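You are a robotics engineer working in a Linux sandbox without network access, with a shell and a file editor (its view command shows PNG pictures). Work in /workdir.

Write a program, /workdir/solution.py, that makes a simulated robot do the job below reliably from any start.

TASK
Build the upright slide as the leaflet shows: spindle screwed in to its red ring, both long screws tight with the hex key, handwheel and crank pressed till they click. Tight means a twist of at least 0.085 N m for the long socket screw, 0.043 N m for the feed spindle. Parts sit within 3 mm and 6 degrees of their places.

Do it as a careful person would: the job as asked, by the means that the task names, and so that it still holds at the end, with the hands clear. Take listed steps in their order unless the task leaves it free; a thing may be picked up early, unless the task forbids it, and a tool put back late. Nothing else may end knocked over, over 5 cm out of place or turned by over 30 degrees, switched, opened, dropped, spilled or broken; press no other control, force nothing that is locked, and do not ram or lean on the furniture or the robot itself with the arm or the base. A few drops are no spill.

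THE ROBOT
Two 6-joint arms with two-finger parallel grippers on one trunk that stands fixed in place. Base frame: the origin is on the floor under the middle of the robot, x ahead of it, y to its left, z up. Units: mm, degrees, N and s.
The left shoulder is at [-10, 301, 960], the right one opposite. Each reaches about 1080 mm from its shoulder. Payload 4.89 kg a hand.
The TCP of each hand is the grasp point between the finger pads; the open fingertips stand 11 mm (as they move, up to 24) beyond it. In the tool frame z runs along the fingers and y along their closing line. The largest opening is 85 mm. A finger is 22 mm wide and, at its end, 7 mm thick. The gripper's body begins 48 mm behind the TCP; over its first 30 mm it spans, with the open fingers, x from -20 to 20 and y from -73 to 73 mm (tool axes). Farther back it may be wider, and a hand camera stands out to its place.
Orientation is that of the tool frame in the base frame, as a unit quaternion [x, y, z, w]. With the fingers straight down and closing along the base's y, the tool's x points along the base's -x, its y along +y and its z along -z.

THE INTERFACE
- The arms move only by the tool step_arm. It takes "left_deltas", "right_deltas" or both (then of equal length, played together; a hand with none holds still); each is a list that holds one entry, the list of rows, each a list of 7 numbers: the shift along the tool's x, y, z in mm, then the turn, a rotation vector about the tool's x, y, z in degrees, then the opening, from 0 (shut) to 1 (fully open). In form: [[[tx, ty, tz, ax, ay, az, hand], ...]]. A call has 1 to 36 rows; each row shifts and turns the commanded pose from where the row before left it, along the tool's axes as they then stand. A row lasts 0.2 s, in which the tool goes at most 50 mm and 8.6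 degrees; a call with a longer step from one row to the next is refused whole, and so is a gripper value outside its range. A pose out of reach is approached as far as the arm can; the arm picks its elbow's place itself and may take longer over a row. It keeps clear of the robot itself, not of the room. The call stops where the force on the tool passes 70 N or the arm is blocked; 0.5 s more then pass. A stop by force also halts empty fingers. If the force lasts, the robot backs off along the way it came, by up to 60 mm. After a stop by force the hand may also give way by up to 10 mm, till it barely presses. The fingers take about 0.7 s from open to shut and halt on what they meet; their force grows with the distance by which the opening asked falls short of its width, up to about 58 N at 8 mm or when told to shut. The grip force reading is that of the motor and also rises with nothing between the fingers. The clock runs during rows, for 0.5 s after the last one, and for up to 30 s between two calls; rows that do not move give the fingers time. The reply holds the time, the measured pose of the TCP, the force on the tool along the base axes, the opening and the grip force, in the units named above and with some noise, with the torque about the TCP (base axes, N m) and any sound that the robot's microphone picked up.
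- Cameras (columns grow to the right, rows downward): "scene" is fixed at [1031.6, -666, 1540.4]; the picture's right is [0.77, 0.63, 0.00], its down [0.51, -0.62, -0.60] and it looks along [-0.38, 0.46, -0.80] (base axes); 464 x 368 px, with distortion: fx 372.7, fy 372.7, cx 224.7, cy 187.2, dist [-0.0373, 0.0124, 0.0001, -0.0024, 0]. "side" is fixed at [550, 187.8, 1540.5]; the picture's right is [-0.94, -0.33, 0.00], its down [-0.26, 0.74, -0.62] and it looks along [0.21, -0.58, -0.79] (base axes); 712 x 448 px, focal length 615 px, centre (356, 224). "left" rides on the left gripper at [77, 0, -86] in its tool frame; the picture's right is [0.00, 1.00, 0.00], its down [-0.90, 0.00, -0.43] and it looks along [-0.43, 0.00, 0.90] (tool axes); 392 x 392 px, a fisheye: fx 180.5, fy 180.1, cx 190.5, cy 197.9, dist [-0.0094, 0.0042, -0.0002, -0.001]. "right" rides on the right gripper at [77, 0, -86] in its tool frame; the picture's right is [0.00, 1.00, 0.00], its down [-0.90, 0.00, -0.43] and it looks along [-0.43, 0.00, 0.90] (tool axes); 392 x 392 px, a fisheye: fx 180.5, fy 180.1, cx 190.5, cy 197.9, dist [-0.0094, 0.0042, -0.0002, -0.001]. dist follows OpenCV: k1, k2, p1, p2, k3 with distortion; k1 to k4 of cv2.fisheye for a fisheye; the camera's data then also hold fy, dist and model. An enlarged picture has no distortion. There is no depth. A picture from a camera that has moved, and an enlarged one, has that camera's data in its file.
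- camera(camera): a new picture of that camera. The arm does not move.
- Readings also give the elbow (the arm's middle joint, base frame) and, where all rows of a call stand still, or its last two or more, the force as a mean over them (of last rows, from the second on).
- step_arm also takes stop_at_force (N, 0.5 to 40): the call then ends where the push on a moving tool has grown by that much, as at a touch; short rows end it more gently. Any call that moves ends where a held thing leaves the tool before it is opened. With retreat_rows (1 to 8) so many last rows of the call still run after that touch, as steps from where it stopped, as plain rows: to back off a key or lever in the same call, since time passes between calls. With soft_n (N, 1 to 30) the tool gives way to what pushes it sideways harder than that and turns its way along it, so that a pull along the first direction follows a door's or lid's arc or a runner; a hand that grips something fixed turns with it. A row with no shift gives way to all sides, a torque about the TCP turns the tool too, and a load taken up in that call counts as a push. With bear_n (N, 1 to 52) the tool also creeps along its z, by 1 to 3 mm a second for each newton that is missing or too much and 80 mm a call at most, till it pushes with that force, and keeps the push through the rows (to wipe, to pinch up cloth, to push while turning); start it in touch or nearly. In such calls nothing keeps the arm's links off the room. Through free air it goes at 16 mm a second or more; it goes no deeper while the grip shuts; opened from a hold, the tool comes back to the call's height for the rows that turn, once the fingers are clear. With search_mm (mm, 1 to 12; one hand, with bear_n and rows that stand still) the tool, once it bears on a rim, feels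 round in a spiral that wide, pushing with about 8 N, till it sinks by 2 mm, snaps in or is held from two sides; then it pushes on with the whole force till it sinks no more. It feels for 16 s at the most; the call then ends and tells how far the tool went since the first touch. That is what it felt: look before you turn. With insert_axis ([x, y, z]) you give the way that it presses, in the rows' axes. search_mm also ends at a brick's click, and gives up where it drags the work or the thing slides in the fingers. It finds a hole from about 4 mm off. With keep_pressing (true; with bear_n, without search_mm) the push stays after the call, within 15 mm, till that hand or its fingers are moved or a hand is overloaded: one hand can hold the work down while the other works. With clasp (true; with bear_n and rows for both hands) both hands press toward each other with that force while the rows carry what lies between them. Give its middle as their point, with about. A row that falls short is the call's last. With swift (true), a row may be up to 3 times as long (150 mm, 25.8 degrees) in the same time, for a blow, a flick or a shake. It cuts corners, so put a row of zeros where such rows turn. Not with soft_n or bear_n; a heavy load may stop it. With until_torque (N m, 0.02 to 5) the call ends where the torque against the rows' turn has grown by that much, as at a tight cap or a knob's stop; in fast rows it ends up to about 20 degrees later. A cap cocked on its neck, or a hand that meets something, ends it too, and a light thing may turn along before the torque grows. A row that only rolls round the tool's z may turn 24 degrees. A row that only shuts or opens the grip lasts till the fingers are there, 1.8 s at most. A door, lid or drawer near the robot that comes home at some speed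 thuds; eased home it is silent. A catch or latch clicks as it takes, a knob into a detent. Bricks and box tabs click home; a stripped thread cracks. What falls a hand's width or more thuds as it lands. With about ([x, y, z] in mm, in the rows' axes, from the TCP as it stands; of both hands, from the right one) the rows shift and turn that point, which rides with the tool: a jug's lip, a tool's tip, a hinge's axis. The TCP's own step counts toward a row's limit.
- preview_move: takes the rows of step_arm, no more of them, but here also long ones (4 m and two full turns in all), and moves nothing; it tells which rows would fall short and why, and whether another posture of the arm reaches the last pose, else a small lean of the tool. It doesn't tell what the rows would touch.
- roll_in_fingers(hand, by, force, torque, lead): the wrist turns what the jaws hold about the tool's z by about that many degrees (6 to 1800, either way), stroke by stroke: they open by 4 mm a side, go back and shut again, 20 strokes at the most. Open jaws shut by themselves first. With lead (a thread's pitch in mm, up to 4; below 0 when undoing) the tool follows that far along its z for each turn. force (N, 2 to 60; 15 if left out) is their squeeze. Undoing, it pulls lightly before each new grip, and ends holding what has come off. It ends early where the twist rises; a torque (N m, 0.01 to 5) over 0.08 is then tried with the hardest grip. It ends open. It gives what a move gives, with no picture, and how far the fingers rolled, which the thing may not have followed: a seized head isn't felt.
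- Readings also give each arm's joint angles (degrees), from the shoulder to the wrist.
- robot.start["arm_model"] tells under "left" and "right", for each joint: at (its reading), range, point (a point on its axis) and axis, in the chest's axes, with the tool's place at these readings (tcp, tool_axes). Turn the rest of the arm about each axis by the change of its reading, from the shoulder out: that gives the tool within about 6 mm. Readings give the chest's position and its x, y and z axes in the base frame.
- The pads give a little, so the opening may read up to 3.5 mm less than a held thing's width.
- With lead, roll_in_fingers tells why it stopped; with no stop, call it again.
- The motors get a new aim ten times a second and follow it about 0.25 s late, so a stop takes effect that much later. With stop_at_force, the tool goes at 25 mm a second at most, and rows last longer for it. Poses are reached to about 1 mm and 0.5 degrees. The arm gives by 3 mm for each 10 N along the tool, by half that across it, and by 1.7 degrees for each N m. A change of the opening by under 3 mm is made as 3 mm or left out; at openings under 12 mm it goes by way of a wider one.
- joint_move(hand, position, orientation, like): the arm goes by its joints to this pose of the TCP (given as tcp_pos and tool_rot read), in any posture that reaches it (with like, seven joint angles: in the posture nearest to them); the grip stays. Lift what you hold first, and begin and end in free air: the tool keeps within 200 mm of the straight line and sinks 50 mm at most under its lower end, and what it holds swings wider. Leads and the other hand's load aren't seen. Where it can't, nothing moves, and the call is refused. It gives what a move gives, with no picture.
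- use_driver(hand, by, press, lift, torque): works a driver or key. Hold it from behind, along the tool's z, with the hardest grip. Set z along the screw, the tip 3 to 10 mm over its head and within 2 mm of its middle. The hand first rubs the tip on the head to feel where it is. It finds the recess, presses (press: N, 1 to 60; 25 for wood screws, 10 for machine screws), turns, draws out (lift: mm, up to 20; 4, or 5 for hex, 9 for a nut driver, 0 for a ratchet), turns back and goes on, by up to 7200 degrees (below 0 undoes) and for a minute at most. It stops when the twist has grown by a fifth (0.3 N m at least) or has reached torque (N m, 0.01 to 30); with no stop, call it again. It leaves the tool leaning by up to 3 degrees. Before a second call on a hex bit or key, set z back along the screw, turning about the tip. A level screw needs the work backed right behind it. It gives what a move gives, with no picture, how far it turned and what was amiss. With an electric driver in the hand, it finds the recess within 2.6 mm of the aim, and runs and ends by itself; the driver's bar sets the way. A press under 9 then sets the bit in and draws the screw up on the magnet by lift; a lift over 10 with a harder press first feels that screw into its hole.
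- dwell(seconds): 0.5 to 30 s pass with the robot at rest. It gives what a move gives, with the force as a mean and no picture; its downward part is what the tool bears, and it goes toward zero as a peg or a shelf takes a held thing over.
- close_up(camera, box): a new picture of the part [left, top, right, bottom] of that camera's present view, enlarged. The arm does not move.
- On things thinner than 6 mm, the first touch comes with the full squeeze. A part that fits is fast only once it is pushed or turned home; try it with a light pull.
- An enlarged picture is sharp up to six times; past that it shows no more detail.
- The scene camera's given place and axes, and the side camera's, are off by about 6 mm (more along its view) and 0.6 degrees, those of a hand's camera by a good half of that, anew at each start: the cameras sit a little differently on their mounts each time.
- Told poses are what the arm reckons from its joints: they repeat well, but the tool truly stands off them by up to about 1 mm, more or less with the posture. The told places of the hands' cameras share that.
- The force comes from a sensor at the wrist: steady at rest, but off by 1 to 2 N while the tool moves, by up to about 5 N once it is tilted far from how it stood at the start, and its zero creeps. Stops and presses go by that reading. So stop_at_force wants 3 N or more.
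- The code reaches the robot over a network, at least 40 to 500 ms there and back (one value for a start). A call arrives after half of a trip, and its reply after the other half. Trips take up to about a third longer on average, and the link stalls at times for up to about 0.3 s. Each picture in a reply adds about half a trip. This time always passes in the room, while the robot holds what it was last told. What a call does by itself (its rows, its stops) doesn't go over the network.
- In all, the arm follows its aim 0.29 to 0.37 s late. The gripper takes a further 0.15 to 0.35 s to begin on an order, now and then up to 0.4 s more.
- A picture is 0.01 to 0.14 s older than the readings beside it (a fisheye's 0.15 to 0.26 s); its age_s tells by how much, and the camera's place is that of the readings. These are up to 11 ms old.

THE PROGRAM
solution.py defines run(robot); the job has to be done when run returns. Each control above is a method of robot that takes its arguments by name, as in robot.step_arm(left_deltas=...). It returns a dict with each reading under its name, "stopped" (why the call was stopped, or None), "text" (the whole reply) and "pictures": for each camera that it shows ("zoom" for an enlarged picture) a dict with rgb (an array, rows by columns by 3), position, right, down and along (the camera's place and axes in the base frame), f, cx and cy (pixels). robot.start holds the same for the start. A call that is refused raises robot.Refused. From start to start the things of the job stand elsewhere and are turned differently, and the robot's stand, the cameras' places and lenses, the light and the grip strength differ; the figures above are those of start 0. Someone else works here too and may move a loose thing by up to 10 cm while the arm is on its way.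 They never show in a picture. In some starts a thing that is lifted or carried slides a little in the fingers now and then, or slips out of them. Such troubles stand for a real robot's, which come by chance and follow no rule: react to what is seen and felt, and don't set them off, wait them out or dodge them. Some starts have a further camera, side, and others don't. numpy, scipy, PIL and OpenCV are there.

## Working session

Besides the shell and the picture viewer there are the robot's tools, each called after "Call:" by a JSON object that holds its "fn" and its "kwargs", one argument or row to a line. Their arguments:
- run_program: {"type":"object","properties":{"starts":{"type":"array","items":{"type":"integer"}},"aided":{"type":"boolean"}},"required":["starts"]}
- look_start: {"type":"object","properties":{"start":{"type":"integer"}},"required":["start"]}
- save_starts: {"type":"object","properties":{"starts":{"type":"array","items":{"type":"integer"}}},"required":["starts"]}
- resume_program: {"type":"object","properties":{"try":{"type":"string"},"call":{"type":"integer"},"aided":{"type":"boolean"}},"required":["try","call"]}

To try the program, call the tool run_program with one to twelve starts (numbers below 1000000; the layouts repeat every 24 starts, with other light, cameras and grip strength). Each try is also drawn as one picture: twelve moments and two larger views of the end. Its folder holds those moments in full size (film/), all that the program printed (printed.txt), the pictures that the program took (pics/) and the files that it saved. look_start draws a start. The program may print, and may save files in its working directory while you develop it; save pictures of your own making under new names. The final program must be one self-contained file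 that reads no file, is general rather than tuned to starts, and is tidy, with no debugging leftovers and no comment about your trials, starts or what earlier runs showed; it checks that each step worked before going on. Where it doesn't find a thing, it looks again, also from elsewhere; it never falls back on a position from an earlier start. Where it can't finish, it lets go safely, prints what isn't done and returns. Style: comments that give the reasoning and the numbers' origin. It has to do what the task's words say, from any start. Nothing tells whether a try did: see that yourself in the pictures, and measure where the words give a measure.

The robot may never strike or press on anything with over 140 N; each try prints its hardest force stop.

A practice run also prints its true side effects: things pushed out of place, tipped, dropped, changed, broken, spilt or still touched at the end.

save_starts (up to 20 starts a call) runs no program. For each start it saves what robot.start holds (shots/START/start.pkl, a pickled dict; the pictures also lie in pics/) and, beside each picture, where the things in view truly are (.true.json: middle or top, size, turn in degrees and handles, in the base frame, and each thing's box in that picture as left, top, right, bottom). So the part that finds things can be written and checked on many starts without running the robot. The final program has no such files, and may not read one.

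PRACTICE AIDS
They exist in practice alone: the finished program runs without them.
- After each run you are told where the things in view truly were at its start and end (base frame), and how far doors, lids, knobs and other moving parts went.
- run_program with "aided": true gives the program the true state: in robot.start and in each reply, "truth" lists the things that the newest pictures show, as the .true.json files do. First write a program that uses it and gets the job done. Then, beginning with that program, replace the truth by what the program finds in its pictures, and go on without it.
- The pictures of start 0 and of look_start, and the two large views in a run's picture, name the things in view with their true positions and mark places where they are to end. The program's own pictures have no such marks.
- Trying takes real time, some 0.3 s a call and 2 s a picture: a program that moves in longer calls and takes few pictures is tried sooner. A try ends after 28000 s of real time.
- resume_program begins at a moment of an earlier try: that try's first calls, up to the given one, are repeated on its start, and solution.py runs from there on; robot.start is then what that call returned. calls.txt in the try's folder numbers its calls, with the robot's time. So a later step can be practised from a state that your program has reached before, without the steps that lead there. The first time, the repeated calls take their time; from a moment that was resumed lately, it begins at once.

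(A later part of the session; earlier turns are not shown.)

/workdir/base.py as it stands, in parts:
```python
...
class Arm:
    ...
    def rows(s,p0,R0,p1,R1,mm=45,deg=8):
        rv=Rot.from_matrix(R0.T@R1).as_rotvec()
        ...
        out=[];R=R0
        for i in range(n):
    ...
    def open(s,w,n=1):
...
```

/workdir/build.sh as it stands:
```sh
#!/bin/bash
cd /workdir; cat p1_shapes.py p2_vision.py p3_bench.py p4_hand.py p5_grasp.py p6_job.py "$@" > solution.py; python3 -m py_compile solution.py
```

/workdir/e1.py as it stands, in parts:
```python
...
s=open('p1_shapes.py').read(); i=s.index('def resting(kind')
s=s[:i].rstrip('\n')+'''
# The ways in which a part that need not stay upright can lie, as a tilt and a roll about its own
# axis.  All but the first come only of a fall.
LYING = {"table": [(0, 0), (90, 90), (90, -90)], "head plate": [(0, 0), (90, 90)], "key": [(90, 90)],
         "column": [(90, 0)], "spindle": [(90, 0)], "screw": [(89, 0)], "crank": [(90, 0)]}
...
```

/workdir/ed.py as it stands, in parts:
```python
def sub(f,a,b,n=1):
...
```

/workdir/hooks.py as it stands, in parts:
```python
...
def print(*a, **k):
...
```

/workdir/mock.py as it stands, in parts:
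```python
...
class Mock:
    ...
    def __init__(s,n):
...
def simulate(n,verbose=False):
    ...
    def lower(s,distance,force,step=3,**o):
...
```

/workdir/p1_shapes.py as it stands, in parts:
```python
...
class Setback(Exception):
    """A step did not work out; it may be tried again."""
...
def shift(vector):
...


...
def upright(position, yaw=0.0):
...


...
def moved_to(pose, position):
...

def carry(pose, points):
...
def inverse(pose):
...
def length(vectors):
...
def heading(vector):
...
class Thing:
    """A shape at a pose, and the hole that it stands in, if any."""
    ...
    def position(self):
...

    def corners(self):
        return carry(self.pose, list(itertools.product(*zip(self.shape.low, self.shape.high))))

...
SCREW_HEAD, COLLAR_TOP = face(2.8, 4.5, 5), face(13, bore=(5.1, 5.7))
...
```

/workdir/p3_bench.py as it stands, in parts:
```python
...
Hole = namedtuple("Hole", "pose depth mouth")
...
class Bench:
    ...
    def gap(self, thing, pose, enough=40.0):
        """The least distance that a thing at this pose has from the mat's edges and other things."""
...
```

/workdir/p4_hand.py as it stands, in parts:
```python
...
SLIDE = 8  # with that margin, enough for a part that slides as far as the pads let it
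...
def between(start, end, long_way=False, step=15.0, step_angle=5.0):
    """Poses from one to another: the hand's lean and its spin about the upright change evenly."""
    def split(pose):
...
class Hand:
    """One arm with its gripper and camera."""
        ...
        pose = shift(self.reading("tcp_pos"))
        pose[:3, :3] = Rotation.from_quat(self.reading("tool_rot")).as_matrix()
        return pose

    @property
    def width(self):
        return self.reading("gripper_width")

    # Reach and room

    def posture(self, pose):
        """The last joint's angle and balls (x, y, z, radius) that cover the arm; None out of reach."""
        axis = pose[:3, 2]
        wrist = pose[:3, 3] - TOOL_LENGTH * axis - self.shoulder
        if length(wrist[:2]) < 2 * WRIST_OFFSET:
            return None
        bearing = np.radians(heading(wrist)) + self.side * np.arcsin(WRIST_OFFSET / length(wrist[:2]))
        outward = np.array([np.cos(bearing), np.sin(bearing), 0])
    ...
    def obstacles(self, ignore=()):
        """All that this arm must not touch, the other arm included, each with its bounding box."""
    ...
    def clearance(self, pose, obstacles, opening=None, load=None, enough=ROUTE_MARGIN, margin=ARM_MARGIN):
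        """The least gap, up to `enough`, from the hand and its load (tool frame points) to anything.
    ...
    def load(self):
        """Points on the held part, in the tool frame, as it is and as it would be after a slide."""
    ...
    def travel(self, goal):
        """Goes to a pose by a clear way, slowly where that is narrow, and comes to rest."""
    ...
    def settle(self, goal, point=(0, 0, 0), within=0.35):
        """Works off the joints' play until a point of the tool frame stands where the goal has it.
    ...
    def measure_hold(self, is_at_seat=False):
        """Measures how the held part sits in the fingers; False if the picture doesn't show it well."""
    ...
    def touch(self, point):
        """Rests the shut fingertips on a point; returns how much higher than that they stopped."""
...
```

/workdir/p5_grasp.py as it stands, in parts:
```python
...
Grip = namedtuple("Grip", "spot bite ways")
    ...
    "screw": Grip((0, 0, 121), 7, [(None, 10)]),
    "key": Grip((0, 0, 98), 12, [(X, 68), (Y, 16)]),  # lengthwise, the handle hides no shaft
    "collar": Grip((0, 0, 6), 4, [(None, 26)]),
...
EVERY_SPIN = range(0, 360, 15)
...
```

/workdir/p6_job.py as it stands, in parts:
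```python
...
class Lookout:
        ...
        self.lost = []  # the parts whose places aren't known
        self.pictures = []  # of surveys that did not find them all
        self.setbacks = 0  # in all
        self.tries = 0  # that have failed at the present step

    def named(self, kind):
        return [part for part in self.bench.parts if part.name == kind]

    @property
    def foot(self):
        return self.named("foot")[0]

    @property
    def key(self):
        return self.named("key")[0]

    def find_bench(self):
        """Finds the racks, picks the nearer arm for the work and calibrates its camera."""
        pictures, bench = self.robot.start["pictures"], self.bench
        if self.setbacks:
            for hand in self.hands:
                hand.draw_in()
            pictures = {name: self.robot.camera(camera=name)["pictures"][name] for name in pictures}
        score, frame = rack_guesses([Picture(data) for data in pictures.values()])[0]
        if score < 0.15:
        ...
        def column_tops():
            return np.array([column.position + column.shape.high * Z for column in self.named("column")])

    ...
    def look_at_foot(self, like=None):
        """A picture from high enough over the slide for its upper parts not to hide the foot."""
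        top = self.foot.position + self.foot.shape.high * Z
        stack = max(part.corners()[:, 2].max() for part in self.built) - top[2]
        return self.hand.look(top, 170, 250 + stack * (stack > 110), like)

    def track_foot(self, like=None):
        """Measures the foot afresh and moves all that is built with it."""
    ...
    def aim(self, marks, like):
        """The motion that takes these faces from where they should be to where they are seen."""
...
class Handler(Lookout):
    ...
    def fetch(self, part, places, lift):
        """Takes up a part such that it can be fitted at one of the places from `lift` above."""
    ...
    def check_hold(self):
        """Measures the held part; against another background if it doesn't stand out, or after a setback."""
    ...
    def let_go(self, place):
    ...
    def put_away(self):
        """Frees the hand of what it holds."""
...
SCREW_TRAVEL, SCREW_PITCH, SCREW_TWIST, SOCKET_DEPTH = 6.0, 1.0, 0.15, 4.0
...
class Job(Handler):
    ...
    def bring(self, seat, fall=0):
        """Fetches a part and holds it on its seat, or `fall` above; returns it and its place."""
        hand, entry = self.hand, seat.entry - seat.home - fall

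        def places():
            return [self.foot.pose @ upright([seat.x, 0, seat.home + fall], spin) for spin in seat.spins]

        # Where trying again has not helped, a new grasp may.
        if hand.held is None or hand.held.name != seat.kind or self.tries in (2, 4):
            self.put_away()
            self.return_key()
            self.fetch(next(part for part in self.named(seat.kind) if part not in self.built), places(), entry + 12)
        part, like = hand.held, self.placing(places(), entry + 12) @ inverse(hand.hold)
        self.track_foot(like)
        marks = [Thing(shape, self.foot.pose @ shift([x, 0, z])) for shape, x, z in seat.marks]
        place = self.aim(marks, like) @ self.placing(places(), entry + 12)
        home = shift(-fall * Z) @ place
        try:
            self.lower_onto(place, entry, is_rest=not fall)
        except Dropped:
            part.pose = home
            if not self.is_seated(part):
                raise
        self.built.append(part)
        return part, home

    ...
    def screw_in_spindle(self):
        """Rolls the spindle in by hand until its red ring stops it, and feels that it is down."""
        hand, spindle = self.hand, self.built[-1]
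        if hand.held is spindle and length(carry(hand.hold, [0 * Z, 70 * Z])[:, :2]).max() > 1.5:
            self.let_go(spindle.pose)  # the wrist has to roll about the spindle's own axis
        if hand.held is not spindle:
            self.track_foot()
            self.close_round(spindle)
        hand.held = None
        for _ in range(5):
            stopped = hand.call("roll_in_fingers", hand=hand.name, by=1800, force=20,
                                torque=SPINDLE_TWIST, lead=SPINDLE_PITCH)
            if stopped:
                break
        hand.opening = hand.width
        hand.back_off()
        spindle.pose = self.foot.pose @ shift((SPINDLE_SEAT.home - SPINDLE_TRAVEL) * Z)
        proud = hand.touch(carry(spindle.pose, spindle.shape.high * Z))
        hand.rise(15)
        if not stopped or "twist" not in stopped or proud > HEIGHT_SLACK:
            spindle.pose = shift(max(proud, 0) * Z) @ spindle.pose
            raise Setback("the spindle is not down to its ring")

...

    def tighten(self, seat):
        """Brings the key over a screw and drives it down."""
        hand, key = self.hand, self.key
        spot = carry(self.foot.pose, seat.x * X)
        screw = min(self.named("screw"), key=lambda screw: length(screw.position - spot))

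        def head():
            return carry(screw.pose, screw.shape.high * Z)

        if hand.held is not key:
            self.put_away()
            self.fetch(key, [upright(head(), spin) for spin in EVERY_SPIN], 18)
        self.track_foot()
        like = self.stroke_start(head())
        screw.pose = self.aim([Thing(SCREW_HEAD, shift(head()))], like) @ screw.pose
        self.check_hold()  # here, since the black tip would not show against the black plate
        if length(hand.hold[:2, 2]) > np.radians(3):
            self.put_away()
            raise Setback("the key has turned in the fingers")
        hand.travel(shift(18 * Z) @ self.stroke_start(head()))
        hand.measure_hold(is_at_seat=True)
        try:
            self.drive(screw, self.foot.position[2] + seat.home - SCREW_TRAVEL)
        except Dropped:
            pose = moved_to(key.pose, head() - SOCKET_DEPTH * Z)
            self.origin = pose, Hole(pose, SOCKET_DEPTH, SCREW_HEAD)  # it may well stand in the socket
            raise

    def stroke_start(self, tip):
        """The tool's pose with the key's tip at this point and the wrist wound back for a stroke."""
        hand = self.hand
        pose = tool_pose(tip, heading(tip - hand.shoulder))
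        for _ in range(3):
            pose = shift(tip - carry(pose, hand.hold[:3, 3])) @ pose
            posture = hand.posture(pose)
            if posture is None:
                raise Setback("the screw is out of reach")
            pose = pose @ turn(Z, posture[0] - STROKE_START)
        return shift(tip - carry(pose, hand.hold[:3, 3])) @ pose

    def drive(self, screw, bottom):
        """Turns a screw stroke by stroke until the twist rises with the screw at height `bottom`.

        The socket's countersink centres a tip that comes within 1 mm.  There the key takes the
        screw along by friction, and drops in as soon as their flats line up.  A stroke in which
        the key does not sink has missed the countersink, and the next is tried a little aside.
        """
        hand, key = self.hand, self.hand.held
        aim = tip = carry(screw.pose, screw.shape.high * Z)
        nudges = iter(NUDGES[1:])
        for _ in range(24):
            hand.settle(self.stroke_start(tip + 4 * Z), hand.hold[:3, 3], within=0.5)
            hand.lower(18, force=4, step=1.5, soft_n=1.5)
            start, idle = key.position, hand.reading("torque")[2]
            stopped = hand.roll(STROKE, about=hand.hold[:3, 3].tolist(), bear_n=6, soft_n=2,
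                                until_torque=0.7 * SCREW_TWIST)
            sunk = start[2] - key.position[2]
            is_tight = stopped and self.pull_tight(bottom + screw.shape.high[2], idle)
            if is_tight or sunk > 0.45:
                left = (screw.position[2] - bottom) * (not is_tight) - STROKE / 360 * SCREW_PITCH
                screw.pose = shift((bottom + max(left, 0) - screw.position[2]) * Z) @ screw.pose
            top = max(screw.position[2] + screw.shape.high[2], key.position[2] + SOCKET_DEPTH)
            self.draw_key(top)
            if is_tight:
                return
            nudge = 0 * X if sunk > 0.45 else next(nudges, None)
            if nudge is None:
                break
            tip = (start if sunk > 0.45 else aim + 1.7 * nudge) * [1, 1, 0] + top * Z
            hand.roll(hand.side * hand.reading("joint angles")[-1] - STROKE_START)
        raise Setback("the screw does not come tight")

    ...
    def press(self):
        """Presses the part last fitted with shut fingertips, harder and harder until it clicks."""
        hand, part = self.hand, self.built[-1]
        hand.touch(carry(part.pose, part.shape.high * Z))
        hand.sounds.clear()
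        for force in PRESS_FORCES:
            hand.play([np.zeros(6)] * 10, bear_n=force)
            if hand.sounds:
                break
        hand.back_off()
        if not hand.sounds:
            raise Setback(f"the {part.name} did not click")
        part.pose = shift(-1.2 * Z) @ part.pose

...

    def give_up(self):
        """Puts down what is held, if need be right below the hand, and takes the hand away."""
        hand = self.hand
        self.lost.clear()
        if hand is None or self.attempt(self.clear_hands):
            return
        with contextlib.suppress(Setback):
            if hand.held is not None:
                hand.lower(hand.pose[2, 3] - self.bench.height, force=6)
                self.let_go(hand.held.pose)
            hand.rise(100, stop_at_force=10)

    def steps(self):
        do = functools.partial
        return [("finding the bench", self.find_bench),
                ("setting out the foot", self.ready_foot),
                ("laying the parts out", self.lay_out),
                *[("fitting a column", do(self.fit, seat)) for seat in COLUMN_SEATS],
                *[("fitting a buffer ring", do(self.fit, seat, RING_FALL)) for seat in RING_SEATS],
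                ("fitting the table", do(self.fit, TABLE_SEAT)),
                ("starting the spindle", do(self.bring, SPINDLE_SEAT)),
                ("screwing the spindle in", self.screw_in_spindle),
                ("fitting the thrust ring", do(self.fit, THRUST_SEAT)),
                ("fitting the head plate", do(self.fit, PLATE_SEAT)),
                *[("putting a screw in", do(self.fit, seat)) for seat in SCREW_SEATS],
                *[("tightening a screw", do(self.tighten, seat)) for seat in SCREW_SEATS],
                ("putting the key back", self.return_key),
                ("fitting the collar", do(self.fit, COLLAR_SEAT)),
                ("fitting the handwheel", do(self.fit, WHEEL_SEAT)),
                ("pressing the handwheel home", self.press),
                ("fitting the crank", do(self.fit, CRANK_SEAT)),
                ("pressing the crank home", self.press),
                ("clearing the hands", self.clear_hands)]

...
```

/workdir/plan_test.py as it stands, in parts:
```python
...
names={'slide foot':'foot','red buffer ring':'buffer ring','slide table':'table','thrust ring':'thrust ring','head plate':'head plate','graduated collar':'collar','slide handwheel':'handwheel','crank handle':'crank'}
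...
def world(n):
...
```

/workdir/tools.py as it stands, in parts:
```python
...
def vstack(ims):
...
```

```bash
cd /workdir && cat > moves.py <<'E'
import re,sys,ast,numpy as np
for run in sys.argv[1:]:
    prev=None;ev=[]
    for l in open(run+'/log.txt'):
        if '##' in l and 'setback' in l: ev.append(l[1:7].strip()+l.split('setback:')[1].strip().replace('the ',' '))
        m=re.search(r"\] survey (\[.*\]) cpu",l)
        if m:
            cur=ast.literal_eval(m.group(1))
            if prev is not None:
                d=[]
                for n,p in cur:
                    c=[q for k,q in prev if k==n]
                    if not c: d.append((n,'new',p)); continue
                    q=min(c,key=lambda q:np.linalg.norm(np.subtract(p,q)))
                    if np.linalg.norm(np.subtract(p,q))>8: d.append((n,q[:2],p[:2],round(np.linalg.norm(np.subtract(p,q)))))
                print(run[5:],ev[-3:],d); ev=[]
            prev=cur
E
python3 moves.py runs/030_* runs/038_* runs/040_* | cut -c1-330; cat plan_test.py; sed -n 1,200p mock.py
```

```text
030_start75 ['301.8 table is not where it was'] [('table', [710.0, -263.0], [643.0, -311.0], 82)]
030_start84 ['377.2 fingers did not close on  buffer ring', '380.3 buffer ring is not where it was'] [('buffer ring', [751.0, -158.0], [834.0, -187.0], 88)]
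038_start111 ['1375.7 collar left  fingers', '1525.3 crank left  fingers', '1527.8 crank is not where it was'] [('crank', [1020.0, -118.0], [869.0, -281.0], 222)]
038_start117 ['414.9 fingers did not close on  table', '418.3 table is not where it was'] [('table', [929.0, -390.0], [879.0, -447.0], 76)]
040_start144 ['604.7 head plate is not where it was'] [('head plate', [703.0, -364.0], [653.0, -367.0], 50)]
040_start146 ['381.7 fingers did not close on  table', '385.4 table is not where it was'] [('table', [769.0, -399.0], [711.0, -461.0], 85)]
040_start148 ['328.6 buffer ring left  fingers', '1020.9 key left  fingers', '1024.4 key is not where it was'] []
040_start148 ['1072.5 key is not where it was'] []
040_start148 ['1111.7 key is not where it was'] []
040_start148 ['1164.6 key is not where it was'] [('key', 'new', [823.0, -372.0, 749.0])]
040_start149 ['232.3 fingers did not close on  buffer ring', '235.6 buffer ring is not where it was'] [('buffer ring', [810.0, -459.0], [780.0, -414.0], 54)]
040_start150 ['251.0 fingers did not close on  buffer ring', '254.7 buffer ring is not where it was'] [('buffer ring', [797.0, -5.0], [729.0, -12.0], 68)]
040_start150 ['496.8 spindle left  fingers', '1276.8 collar left  fingers', '1279.7 collar is not where it was'] [('collar', [799.0, -559.0], [823.0, -418.0], 143)]
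040_start151 ['1071.0 fingers did not close on  collar', '1073.7 collar is not where it was'] [('collar', [930.0, -427.0], [924.0, -488.0], 61)]
040_start152 ['232.3 fingers did not close on  buffer ring', '241.7 buffer ring is not where it was'] [('buffer ring', [977.0, 43.0], [1036.0, 72.0], 66)]
040_start155 ['511.2 table has turned in  fingers'] [('collar', [1044.0, -168.0], [769.0, -254.0], 288), ('table', [794.0, -203.0], [815.0, -176.0], 34)]
040_start155 ['1332.2 key left  fingers', '1334.9 key is not where it was'] []
040_start155 ['1387.9 key is not where it was'] []
040_start155 ['1432.1 key is not where it was'] []
040_start155 ['1494.5 key is not where it was'] []
040_start156 ['1010.1 fingers met something above  head plate', '1017.1 head plate is not where it was'] [('head plate', [930.0, -459.0], [854.0, -496.0], 85)]
040_start163 ['625.8 fingers did not close on  head plate', '632.6 head plate is not where it was'] [('head plate', [759.0, -501.0], [729.0, -553.0], 60)]
"""plans all grasps offline from the true places"""
from dv import *
np.set_printoptions(precision=0,suppress=True)
names={'slide foot':'foot','red buffer ring':'buffer ring','slide table':'table','thrust ring':'thrust ring','head plate':'head plate','graduated collar':'collar','slide handwheel':'handwheel','crank handle':'crank'}
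class R: pass
def setpose(h,T): h.reply=dict(h.reply); h.reply[h.name+'_tcp_pos']=T[:3,3]; h.reply[h.name+'_tool_rot']=Rotation.from_matrix(T[:3,:3]).as_quat()
def world(n):
    r=R(); r.start=pickle.load(open(f'shots/{n}/start.pkl','rb')); j=Job(r); o,ex,ey=rackframe(n); j.bench.set_frame(upright(o,heading(ex))); j.bench.unsurveyed=False
    mid=carry(j.bench.frame,[*(MAT_LOW+MAT_HIGH)/2,0]); j.hand=min(j.hands,key=lambda h:length(h.shoulder-mid))
    for h in j.hands: h.travel=(lambda h:lambda goal:setpose(h,goal))(h)
    j.hand.other.park()
    for t in truth(n):
        if t['name'] in names:
            k=names[t['name']]; j.bench.parts.append(Thing(SHAPES[k],upright([*t['centre'][:2],740],t['yaw']+{'crank':-90,'foot':180}.get(k,0))@rests(k)[0],k))
    return j
if __name__=='__main__':
  for n in (map(int,sys.argv[1:]) if sys.argv[1:] else range(24)):
    j=world(n); out=[]; t0=time.time(); foot=j.foot; h=j.hand
    def lean(g): return round(np.degrees(np.arccos(-g.pose[2,2])))
    def pick(part,g): j.last=(part,g)
    def set_down(places):
        part,g=j.last; out.append(f'move {part.name} lean {lean(g)} w{g.width} by {length(places[0][:3,3]-part.position):.0f}'); part.pose=places[0]
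    def rack(key,spins): out.append(f'turn key {spins[0]}'); key.pose=j.bench.free_hole(key)@turn(Z,spins[0])
    j.pick=pick; j.set_down=set_down; j.rack=rack; j.inspect=j.read_label=lambda p:None
    try: j.ready_foot()
    except Setback as e: out.append(f'!!! {e}'); j.built=[foot]
    for seat in [*COLUMN_SEATS,*RING_SEATS,TABLE_SEAT,SPINDLE_SEAT,THRUST_SEAT,PLATE_SEAT,*SCREW_SEATS,Seat('key',-24,136,136,[]),COLLAR_SEAT,WHEEL_SEAT,CRANK_SEAT]:
        part=[p for p in j.named(seat.kind) if p not in j.built][0]; fall=RING_FALL*(seat.kind=='buffer ring')
        places=[foot.pose@upright([seat.x,0,seat.home+fall],s) for s in seat.spins]; lift=seat.entry-seat.home-fall+12
        try:
            j.fetch(part,places,lift); g=j.last[1]
            if lean(g) not in (0,20): out.append(f'{part.name} lean {lean(g)}')
            p=best_placing(h,part,g.hold,g.width,places,lift)
        except Setback as e: out.append(f'!!! {e}'); p=places[0]
        if seat.kind=='key': part.pose=j.bench.free_hole(part); continue
        part.pose=shift(-(fall+{'spindle':9,'screw':6,'handwheel':1.2}.get(seat.kind,0))*Z)@p
        j.built.append(part)
    print(n,h.name,*out,f'{time.time()-t0:.0f}s',sep=' | ',flush=True)
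"""runs the whole program on a kinematic stand-in: true places, perfect matches"""
import sys
import dv
from dv import *
from plan_test import names
G=dv.__dict__
class Mock:
    class Refused(Exception): pass
    def __init__(s,n):
        s.start=pickle.load(open(f'shots/{n}/start.pkl','rb')); s.state={k:v for k,v in s.start.items() if k!='pictures'}; s.T={}; s.t=0; s.n=0; s.width=0; s.pics=0
        for h in ('left','right'):
            T=shift(s.start[h+'_tcp_pos']); T[:3,:3]=Rotation.from_quat(s.start[h+'_tool_rot']).as_matrix(); s.T[h]=T
    def reply(s,stopped=None,text=''):
        s.n+=1
        for h,T in s.T.items(): s.state[h+'_tcp_pos']=T[:3,3].tolist(); s.state[h+'_tool_rot']=Rotation.from_matrix(T[:3,:3]).as_quat().tolist()
        return dict(s.state,stopped=stopped,text=text,time=s.t)
    def step_arm(s,**k):
        h='left' if 'left_deltas' in k else 'right'; rows=k[h+'_deltas'][0]; assert 1<=len(rows)<=36
        for r in rows:
            assert length(r[:3])<=50 and (length(r[3:6])<=8.6 or abs(r[5])<=24 and length(r[:5])==0) and 0<=r[6]<=1,r
            D=shift(r[:3]); D[:3,:3]=Rotation.from_rotvec(r[3:6],degrees=True).as_matrix(); s.T[h]=s.T[h]@D; s.t+=0.2
            if r[6]>0: s.width=0
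            s.state[h+'_gripper_width']=max(r[6]*85,s.width)
        s.t+=1
        return s.reply(text='heard: snap' if 'bear_n' in k else '')
    def close_up(s,camera,box):
        C=s.T[camera]@NOMINAL_MOUNT; s.pics+=1
        return dict(s.reply(),pictures={'zoom':dict(rgb=np.zeros((8,8,3),np.uint8),right=C[:3,0],down=C[:3,1],along=C[:3,2],position=C[:3,3],f=500,cx=4,cy=4)})
    def roll_in_fingers(s,hand,**k):
        s.T[hand]=shift(-9*Z)@s.T[hand]; s.width=0; s.state[hand+'_gripper_width']=18; s.t+=140; return s.reply('the twist rose')
    def use_driver(s,hand,**k):
        s.T[hand]=shift(-15*Z)@s.T[hand]@turn(Z,0); s.t+=160; return s.reply('the twist has grown','turned: 2100')
def fuzz(n,seed):
    from plan_test import world
    rng=np.random.default_rng(seed); j=world(n); b=j.bench; loose=[p for p in b.parts if not p.hole]; moved=[]
    for p in loose: p.pose=shift([*rng.uniform(-0.7,0.7,2),0])@p.pose
    for i in rng.permutation(len(loose))[:0 if seed<1000 else 3]:
        p=loose[i]
        for _ in range(200):
            d=rng.uniform(30,100)*upright((0,0,0),rng.uniform(0,360))[:3,0]; pose=shift(d)@turn(Z,rng.uniform(-180,180),p.middle)@p.pose
            m=p.middle+d; q=carry(inverse(b.frame),m)
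            if b.gap(p,pose)>12 and q[0]<240 and -440<q[1]<130 and length((m-j.hand.shoulder)[:2])<1040: p.pose=pose; moved.append(p.name); break
    return [(p.name,p.pose) for p in loose],moved
def simulate(n,verbose=False):
    seed=n; n=n%24
    r=Mock(n); out=[]; fuzzed=fuzz(n,seed)[0] if seed>=24 else None
    G['match']=lambda pic,thing,plays:Match(thing.pose,0.9,np.zeros(len(plays))); G['edge_fit']=lambda p,t:0
    o,ex,ey=rackframe(n); G['rack_guesses']=lambda p:[(1,upright(o,heading(ex)))]
    Hand.calibrate=lambda s,si,a,height_error:a
    Picture.likeness=lambda s,c,p:np.float32([1])
    todo=[t for t in truth(n) if t['name'] in names]
    def recognise(s,pics,kind,ways,instead_of=()):
        if fuzzed is not None:
            t=next((t for t in fuzzed if t[0]==kind),None)
            if t is None: return s.frame@shift([150,-330,0])@rests(kind)[0]
            fuzzed[:]=[u for u in fuzzed if u is not t]; return t[1]
        t=next((t for t in todo if names[t['name']]==kind),None)
        if t is None: return s.frame@shift([150,-330,0])@rests(kind)[0]
        todo.remove(t); return upright([*t['centre'][:2],740],t['yaw']+{'crank':-90,'foot':180}.get(kind,0))@G['rests'](kind)[0]
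    Bench.recognise=recognise
    def lower(s,distance,force,step=3,**o):
        f=sys._getframe(1); who=f.f_code.co_name
        if who in('touch','set_down'): s.line(shift(-(12 if who=='touch' else 10)*Z)@s.pose,step); return True
        s.line(shift(-distance*Z)@s.pose,step)
        if who=='pick':
            r.width=f.f_locals['grasp'].width; g=f.f_locals['grasp']; lean=round(np.degrees(np.arccos(-g.pose[2,2])))
            if sys._getframe(2).f_code.co_name!='fetch' or lean>20: out.append(f"{sys._getframe(2).f_code.co_name} {f.f_locals['part'].name} {lean}")
        return False
    Hand.lower=lower
    def descend(s,goal):
        s.hand.line(shift((goal[2,3]+9*sys._getframe(1).f_locals['is_rest']-s.hand.held.position[2])*Z)@s.hand.pose,1.6)
    Job.descend=descend
    def drive(s,screw,bottom):
        h=s.hand; ob=h.obstacles(); p=s.stroke_start(carry(screw.pose,screw.shape.high*Z)-10*Z); h.line(p)
        g=min(h.clearance(p@turn(Z,a),ob,margin=5) for a in range(0,325,20))
        if g<8: out.append(f'drive gap {g:.0f}')
        h.roll(300); h.rise(14); screw.pose=shift(-6*Z)@screw.pose; r.t+=90
    Job.drive=drive
    stand=Handler.stand
    def stood(s,part,options):
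        stand(s,part,options)
        if sys._getframe(1).f_code.co_name!='return_key': out.append(f'stand {part.name} {carry(inverse(s.bench.frame),part.position).round()}')
    Job.stand=stood
    look=Hand.look
    def looked(s,point,*a,**k):
        p=look(s,point,*a,**k); tilt=np.degrees(np.arccos((p.eye-point)[2]/length(p.eye-point))); who=sys._getframe(1)
        if tilt>10 and who.f_code.co_name in('aim','inspect'): out.append(f"{who.f_code.co_name}:{getattr(who.f_locals.get('part') or s.held,'name','')}@{tilt:.0f}")
        return p
    Hand.look=looked
    G['print']=lambda *a:out.append('>>'+' '.join(map(str,a)))
    t0=time.time()
    try: run(r)
    finally: Hand.look=look
    print(seed,f'L{n}',*out,f'{r.n} calls {r.pics} pics {r.t:.0f}s cpu {time.time()-t0:.0f}',sep=' | ',flush=True)
if __name__=='__main__':
    for n in (map(int,sys.argv[1:]) if sys.argv[1:] else range(24)): simulate(n)
```

```bash
cd /workdir && cat > farstat.py <<'E'
from plan_test import *
rng=np.random.default_rng(0); rows=[]
for n in range(24):
    j=world(n); b=j.bench; h=j.hand; out=[]
    for p in [p for p in b.parts if not p.hole]:
        for _ in range(40):
            d=rng.uniform(50,92)*upright((0,0,0),rng.uniform(0,360))[:3,0]; pose=shift(d)@p.pose
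            if b.gap(p,pose)>10:
                m=p.middle+d; out.append((length((m-h.shoulder)[:2]),length((m-h.other.shoulder)[:2]),*carry(inverse(b.frame),m)[:2]))
    o=np.array(out); rows.append(o)
    r0=max(length((p.middle-h.shoulder)[:2]) for p in b.parts if not p.hole)
    print(n,h.name,b.frame[:2,3].round(),round(heading(b.frame[:3,0])),'max start',round(r0),'far %.2f'%np.mean(o[:,0]>1065),'both %.2f'%np.mean(o[:,:2].min(1)>1065),'max',o[:,0].max().round())
o=np.vstack(rows); print([(t,np.mean(o[:,0]>t).round(3),np.mean(o[:,:2].min(1)>t).round(3)) for t in (1040,1060,1080,1100,1120)]); print(o[:,2:].min(0),o[:,2:].max(0))
E
python3 farstat.py
```

```text
0 right [ 685. -190.] 0 max start 785 far 0.00 both 0.00 max 857.0
1 right [735. -90.] 0 max start 866 far 0.00 both 0.00 max 940.0
2 right [ 735. -140.] 0 max start 956 far 0.00 both 0.00 max 966.0
3 right [ 685. -140.] 0 max start 873 far 0.00 both 0.00 max 912.0
4 right [735. -90.] 0 max start 1013 far 0.00 both 0.00 max 1046.0
5 right [ 685. -140.] 0 max start 951 far 0.00 both 0.00 max 943.0
6 right [ 735. -140.] 0 max start 945 far 0.00 both 0.00 max 1028.0
7 right [ 735. -140.] 0 max start 964 far 0.00 both 0.00 max 994.0
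8 right [785. -90.] 0 max start 1028 far 0.04 both 0.01 max 1108.0
9 right [ 785. -190.] 0 max start 897 far 0.00 both 0.00 max 971.0
10 left [513. 456.] 45 max start 826 far 0.00 both 0.00 max 901.0
11 right [785. -90.] 0 max start 1016 far 0.00 both 0.00 max 1040.0
12 right [785. -90.] 0 max start 1005 far 0.02 both 0.00 max 1091.0
13 right [ 685. -140.] 0 max start 908 far 0.00 both 0.00 max 984.0
14 right [ 685. -140.] 0 max start 879 far 0.00 both 0.00 max 930.0
15 right [ 785. -140.] 0 max start 1006 far 0.00 both 0.00 max 1056.0
16 right [ 685. -190.] 0 max start 881 far 0.00 both 0.00 max 953.0
17 right [685. -90.] 0 max start 924 far 0.00 both 0.00 max 1014.0
18 right [785. -90.] 0 max start 1059 far 0.00 both 0.00 max 1049.0
19 right [685. -90.] 0 max start 930 far 0.00 both 0.00 max 1012.0
20 left [513. 456.] 45 max start 793 far 0.00 both 0.00 max 878.0
21 right [ 735. -190.] 0 max start 869 far 0.00 both 0.00 max 929.0
22 right [685. -90.] 0 max start 904 far 0.00 both 0.00 max 918.0
23 right [685. -90.] 0 max start 910 far 0.00 both 0.00 max 978.0
[(1040, np.float64(0.008), np.float64(0.005)), (1060, np.float64(0.003), np.float64(0.001)), (1080, np.float64(0.001), np.float64(0.0)), (1100, np.float64(0.0), np.float64(0.0)), (1120, np.float64(0.0), np.float64(0.0))]
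[ -65. -505.] [269. 225.]
```

View /workdir/start0/pics/000_scene.png

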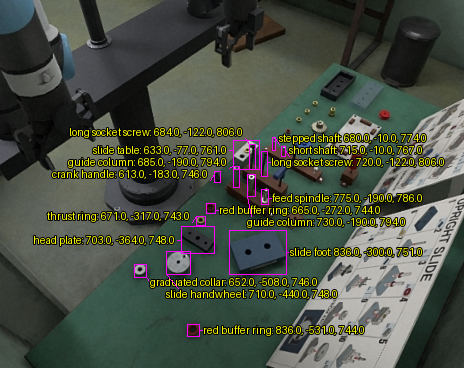

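```bash
cd /workdir && cat > drops.py <<'E'
import re,sys,numpy as np
for run in sys.argv[1:]:
    try: L=open(run+'/log.txt').read().splitlines()
    except: continue
    for i,l in enumerate(L):
        m=re.search(r"\[ *([\d.]+)\|.*pick \('([a-z ]+)', '\[([^\]]*)\]",l)
        if m: pk=(float(m.group(1)),m.group(2),np.array(m.group(3).split(),float))
        m=re.search(r"\[ *([\d.]+)\|.*step_arm .*?\} \[([^\]]*)\].*left the tool",l)
        if m:
            p=np.array(m.group(2).split(','),float); inpick=any('pick RAISED' in x for x in L[i:i+3])
            nxt=next((x for x in L[i:] if ' inspect ' in x or 'find_again' in x),'')
            print(run[5:],'IN PICK' if inpick else (pk[1],'dt %.1f'%(float(m.group(1))-pk[0]),'dxy %.0f'%np.linalg.norm((p-pk[2])[:2])),'h %.0f'%(p[2]-740),nxt[13:60])
E
python3 drops.py runs/02[3-9]_* runs/03[0-8]_* runs/040_*
```

```text
030_start84 IN PICK h 180   match69 inspect screw q0.93 [-2.61  0.65] [81
038_start105 ('head plate', 'dt 1.6', 'dxy 1') h 84   match45 find_again head plate q0.94 [-0.47 -0
038_start111 ('collar', 'dt 2.1', 'dxy 0') h 193   match105 find_again collar q0.95 [0.16 4.01] 
038_start111 ('crank', 'dt 30.8', 'dxy 99') h 213   match120 find_again crank q0.22 [ 0.36 -1.56 
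040_start148 ('buffer ring', 'dt 1.9', 'dxy 1') h 158   match21 find_again buffer ring q0.98 [-0.19  
040_start148 ('key', 'dt 105.8', 'dxy 274') h 252   match70 inspect key q0.30 [ 0.61 -1.85  7.33]
040_start150 IN PICK h 132   match35 inspect spindle q0.73 [-0.03  0.42] [
040_start150 ('collar', 'dt 3.4', 'dxy 55') h 130   match92 find_again collar q0.24 [4.71 2.44] [
040_start155 IN PICK h 59   match30 find_again table q0.97 [-0.01  0.15  
040_start155 ('key', 'dt 128.8', 'dxy 250') h 264   match78 inspect key q0.57 [-12.39   3.62   1.
040_start157 ('collar', 'dt 1.3', 'dxy 1') h 84   match83 find_again collar q0.96 [-0.42  0.63]
```

```bash
cd /workdir && cat > e11.py <<'E'
from ed import *
sub('p5_grasp.py','"key": Grip((0, 0, 98), 12, [(X, 68), (Y, 16)]),','"key": Grip((0, 0, 98), 22, [(X, 68), (Y, 16)]),')
f='p6_job.py'
between(f,'    @property\n    def foot(self):','    def find_bench(self):','''    def unfitted(self, kind):
        for part in self.named(kind):
            if part not in self.built:
                return part
        raise Setback(f"the {kind} has not been found")

    @property
    def foot(self):
        return self.built[0] if self.built else self.unfitted("foot")

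    @property
    def key(self):
        return self.unfitted("key")

''')
sub(f,'self.fetch(next(part for part in self.named(seat.kind) if part not in self.built), places(), entry + 12)','self.fetch(self.unfitted(seat.kind), places(), entry + 12)')
between(f,'    def tighten(self, seat):','    def stroke_start(self, tip):','''    def tighten(self, seat):
        """Drives a screw down with the key, which is taken anew from its rack if it has slid."""
        spot = carry(self.foot.pose, seat.x * X)
        screw = min(self.named("screw"), key=lambda screw: length(screw.position - spot))
        for _ in range(8):
            if self.hand.held is not self.key or self.hand.slide > SLIDE:
                self.put_away()
            self.bring_key(screw)
            try:
                if self.drive(screw, self.foot.position[2] + seat.home - SCREW_TRAVEL):
                    return
            except Dropped:
                pose = moved_to(self.key.pose, screw.top - SOCKET_DEPTH * Z)
                self.origin = pose, Hole(pose, SOCKET_DEPTH, SCREW_HEAD)  # it may well stand in the socket
                raise
        raise Setback("the key does not stay put in the fingers")

    def bring_key(self, screw):
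        """Holds the key over a screw's socket."""
        hand = self.hand
        if hand.held is None:
            self.fetch(self.key, [upright(screw.top, spin) for spin in EVERY_SPIN], 18)
        self.track_foot()
        screw.pose = self.aim([Thing(SCREW_HEAD, shift(screw.top))], self.stroke_start(screw.top)) @ screw.pose
        self.check_hold()  # here, since the black tip would not show against the black plate
        if length(hand.hold[:2, 2]) > np.radians(3):
            self.put_away()
            raise Setback("the key has turned in the fingers")
        hand.travel(shift(18 * Z) @ self.stroke_start(screw.top))
        hand.measure_hold(is_at_seat=True)

''')
sub(f,'''        the key does not sink has missed the countersink, and the next is tried a little aside.
        """''','''        the key does not sink has missed the countersink, and the next is tried a little aside.
        Returns False if the key has slid too far in the fingers to go on.
        """''')
sub(f,'aim = tip = carry(screw.pose, screw.shape.high * Z)','aim = tip = screw.top')
sub(f,'''        for _ in range(24):
            hand.settle(''','''        for _ in range(24):
            if hand.slide > SLIDE:
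                return False
            hand.settle(''')
sub(f,'top = max(screw.position[2] + screw.shape.high[2], key.position[2] + SOCKET_DEPTH)','top = max(screw.top[2], key.position[2] + SOCKET_DEPTH)')
sub(f,'''            if is_tight:
                return
            nudge''','''            if is_tight:
                return True
            nudge''')
sub(f,'proud = hand.touch(carry(spindle.pose, spindle.shape.high * Z))','proud = hand.touch(spindle.top)')
sub(f,'hand.touch(carry(part.pose, part.shape.high * Z))','hand.touch(part.top)')
sub(f,'np.array([column.position + column.shape.high * Z for column in self.named("column")])','np.array([column.top for column in self.named("column")])')
sub(f,'''        top = self.foot.position + self.foot.shape.high * Z
''','''        top = self.foot.top
''')
sub('p1_shapes.py','''    def corners(self):''','''    @property
    def top(self):
        """The upper end of its axis."""
        return carry(self.pose, self.shape.high * Z)

    def corners(self):''')
sub('p4_hand.py','''    # Reach and room
''','''    @property
    def slide(self):
        """How far the held part has been seen to slide since it was grasped."""
        return abs(self.hold - self.rough_hold)[2, 3]

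    # Reach and room
''')
between(f,'    def give_up(self):','    def steps(self):','''    def give_up(self):
        """Puts down what is held, if need be right below the hand, and takes the hand away."""
        hand = self.hand

        def release():
            if hand.held is not None:
                hand.lower(hand.pose[2, 3] - self.bench.height, force=6)
                self.let_go(hand.held.pose)

        if hand is not None:
            for step in (self.put_away, self.put_away, release, self.return_key, release,
                         functools.partial(hand.rise, 100, stop_at_force=10)):
                with contextlib.suppress(Setback):
                    step()

''')
E
python3 e11.py && grep -n "SLIDE\b" p*.py | grep -v FINISHED && ./build.sh && python3 mock.py 4 11 21 | cut -c1-250
```

```text
p4_hand.py:16:SLIDE = 8  # with that margin, enough for a part that slides as far as the pads let it
p4_hand.py:181:        return np.vstack([points, points - SLIDE * self.pose[2, :3]])
p6_job.py:645:            if self.hand.held is not self.key or self.hand.slide > SLIDE:
p6_job.py:695:            if hand.slide > SLIDE:
4 | L4 | move buffer ring 25 | >>  setback: no clear way for the arm | >>  setback: no clear way for the arm | >>  setback: no clear way for the arm | >>  setback: no clear way for the arm | >>  setback: no clear way for the arm | >>  setback: no cle
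11 | L11 | move foot 0 | move collar 25 | move buffer ring 25 | >>  setback: no clear way for the arm | >>  setback: no clear way for the arm | >>  setback: no clear way for the arm | >>  setback: no clear way for the arm | >>  setback: no clear way 
21 | L21 | move foot 15 | >>  setback: no clear way for the arm | >>  setback: no clear way for the arm | >>  setback: no clear way for the arm | >>  setback: no clear way for the arm | >>  setback: no clear way for the arm | >>  setback: no clear wa
```

```bash
cd /workdir && cat > dbg.py <<'E'
import mock,dv,traceback,sys
G=dv.__dict__
old=G['Setback'].__init__
def init(s,*a):
    Exception.__init__(s,*a); f=sys._getframe(1); names=[]
    while f and len(names)<6: names.append(f'{f.f_code.co_name}:{f.f_lineno}'); f=f.f_back
    print(a,names,file=sys.stderr)
G['Setback'].__init__=init
mock.simulate(int(sys.argv[1]))
E
python3 dbg.py 4 2>&1 | cut -c1-250 | head -5
```

```text
('no clear way for the arm',) ['travel:300', 'bring_key:668', 'tighten:647', 'attempt:808', 'run:823', 'simulate:92']
('no clear way for the arm',) ['travel:300', 'bring_key:668', 'tighten:647', 'attempt:808', 'run:823', 'simulate:92']
('no clear way for the arm',) ['travel:300', 'bring_key:668', 'tighten:647', 'attempt:808', 'run:823', 'simulate:92']
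('no clear way for the arm',) ['travel:300', 'bring_key:668', 'tighten:647', 'attempt:808', 'run:823', 'simulate:92']
('no clear way for the arm',) ['travel:300', 'bring_key:668', 'tighten:647', 'attempt:808', 'run:823', 'simulate:92']
```

```bash
cd /workdir && cat > dbg2.py <<'E'
import mock,dv,sys,numpy as np
from dv import *
old=Hand.travel
def tr(s,goal):
    try: old(s,goal)
    except Setback:
        ob=s.obstacles(); print('start',s.pose[:3,3],s.posture(s.pose)[0],'goal',goal[:3,3],s.posture(goal)[0],s.clearance(goal,ob,load=s.load()),s.clearance(s.pose,ob,load=s.load()),s.hold[:3,3]); sys.exit()
Hand.travel=tr
mock.simulate(int(sys.argv[1]))
E
python3 dbg2.py 4 2>&1 | cut -c1-250 | tail -3; sed -n 655,670p p6_job.py; grep -n "def drive" -A4 mock.py
```

```text
start [ 820. -261.  906.] 158.03124853104927 goal [ 892. -288.  961.] 160.00000000000003 -2.0 14 [ 0.  0. 91.]
        raise Setback("the key does not stay put in the fingers")

    def bring_key(self, screw):
        """Holds the key over a screw's socket."""
        hand = self.hand
        if hand.held is None:
            self.fetch(self.key, [upright(screw.top, spin) for spin in EVERY_SPIN], 18)
        self.track_foot()
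        screw.pose = self.aim([Thing(SCREW_HEAD, shift(screw.top))], self.stroke_start(screw.top)) @ screw.pose
        self.check_hold()  # here, since the black tip would not show against the black plate
        if length(hand.hold[:2, 2]) > np.radians(3):
            self.put_away()
            raise Setback("the key has turned in the fingers")
        hand.travel(shift(18 * Z) @ self.stroke_start(screw.top))
        hand.measure_hold(is_at_seat=True)

73:    def drive(s,screw,bottom):
74-        h=s.hand; ob=h.obstacles(); p=s.stroke_start(carry(screw.pose,screw.shape.high*Z)-10*Z); h.line(p)
75-        g=min(h.clearance(p@turn(Z,a),ob,margin=5) for a in range(0,325,20))
76-        if g<8: out.append(f'drive gap {g:.0f}')
77-        h.roll(300); h.rise(14); screw.pose=shift(-6*Z)@screw.pose; r.t+=90
```

```bash
cd /workdir && sed -i 's/screw.pose=shift(-6\*Z)@screw.pose; r.t+=90/screw.pose=shift(-6*Z)@screw.pose; r.t+=90; return True/' mock.py && cat mockall.sh && ./mockall.sh 2>&1 | cut -c1-220
```

```text
#!/bin/bash
cd /workdir; python3 mock.py 0 2 4 6 8 10 12 14 16 18 20 22 > tmp/m1.txt 2>&1 & python3 mock.py 1 3 5 7 9 11 13 15 17 19 21 23 > tmp/m2.txt 2>&1; wait
cat tmp/m1.txt tmp/m2.txt | sort -n | sed -e 's/>>Not done: \([^;]*\);[^|]*/NOT DONE \1 /' -e 's/>>The upright slide is built./OK/' | python3 -c "
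import sys,itertools
for l in sys.stdin: print(' | '.join(k for k,_ in itertools.groupby(l.rstrip().split(' | '))))"
0 | L0 | OK | 433 calls 94 pics 1094s cpu 19
1 | L1 | move table 15 | OK | 455 calls 96 pics 1166s cpu 21
2 | L2 | move crank 0 | OK | 451 calls 96 pics 1170s cpu 19
3 | L3 | move head plate 25 | stand key [91. 68.  4.] | move crank 15 | OK | 519 calls 108 pics 1282s cpu 30
4 | L4 | move buffer ring 25 | OK | 454 calls 96 pics 1163s cpu 19
5 | L5 | move crank 0 | OK | 449 calls 96 pics 1122s cpu 18
6 | L6 | move collar 25 | OK | 453 calls 96 pics 1162s cpu 18
7 | L7 | move foot 0 | OK | 451 calls 96 pics 1146s cpu 17
8 | L8 | move buffer ring 35 | move table 35 | OK | 463 calls 98 pics 1195s cpu 18
9 | L9 | move table 0 | move foot 0 | move crank 25 | OK | 494 calls 101 pics 1195s cpu 37
10 | L10 | move crank 0 | OK | 444 calls 96 pics 1095s cpu 19
11 | L11 | move foot 0 | move collar 25 | move buffer ring 25 | OK | 497 calls 100 pics 1235s cpu 21
12 | L12 | move foot 0 | move buffer ring 25 | stand key [ 121. -374.    0.] | move thrust ring 25 | move head plate 15 | OK | 552 calls 112 pics 1351s cpu 39
13 | L13 | OK | 429 calls 94 pics 1086s cpu 17
14 | L14 | OK | 429 calls 94 pics 1085s cpu 16
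15 | L15 | move foot 0 | move head plate 15 | move crank 55 | stand key [ -37. -280.    0.] | move thrust ring 15 | OK | 559 calls 112 pics 1358s cpu 39
16 | L16 | move crank 0 | OK | 449 calls 96 pics 1117s cpu 18
17 | L17 | move foot 0 | move crank 15 | OK | 471 calls 99 pics 1165s cpu 20
18 | L18 | move crank 35 | move table 45 | move head plate 35 | OK | 494 calls 101 pics 1267s cpu 23
19 | L19 | move head plate 35 | move crank 25 | OK | 461 calls 98 pics 1155s cpu 18
20 | L20 | OK | 427 calls 94 pics 1076s cpu 19
21 | L21 | move foot 15 | stand key [91. 68.  4.] | move collar 0 | move crank 0 | OK | 538 calls 110 pics 1289s cpu 81
22 | L22 | move crank 0 | OK | 450 calls 96 pics 1117s cpu 17
23 | L23 | move head plate 25 | move crank 0 | OK | 463 calls 98 pics 1140s cpu 19
```

```bash
cd /workdir && ./build.sh hooks.py
```

```text
(no output)
```

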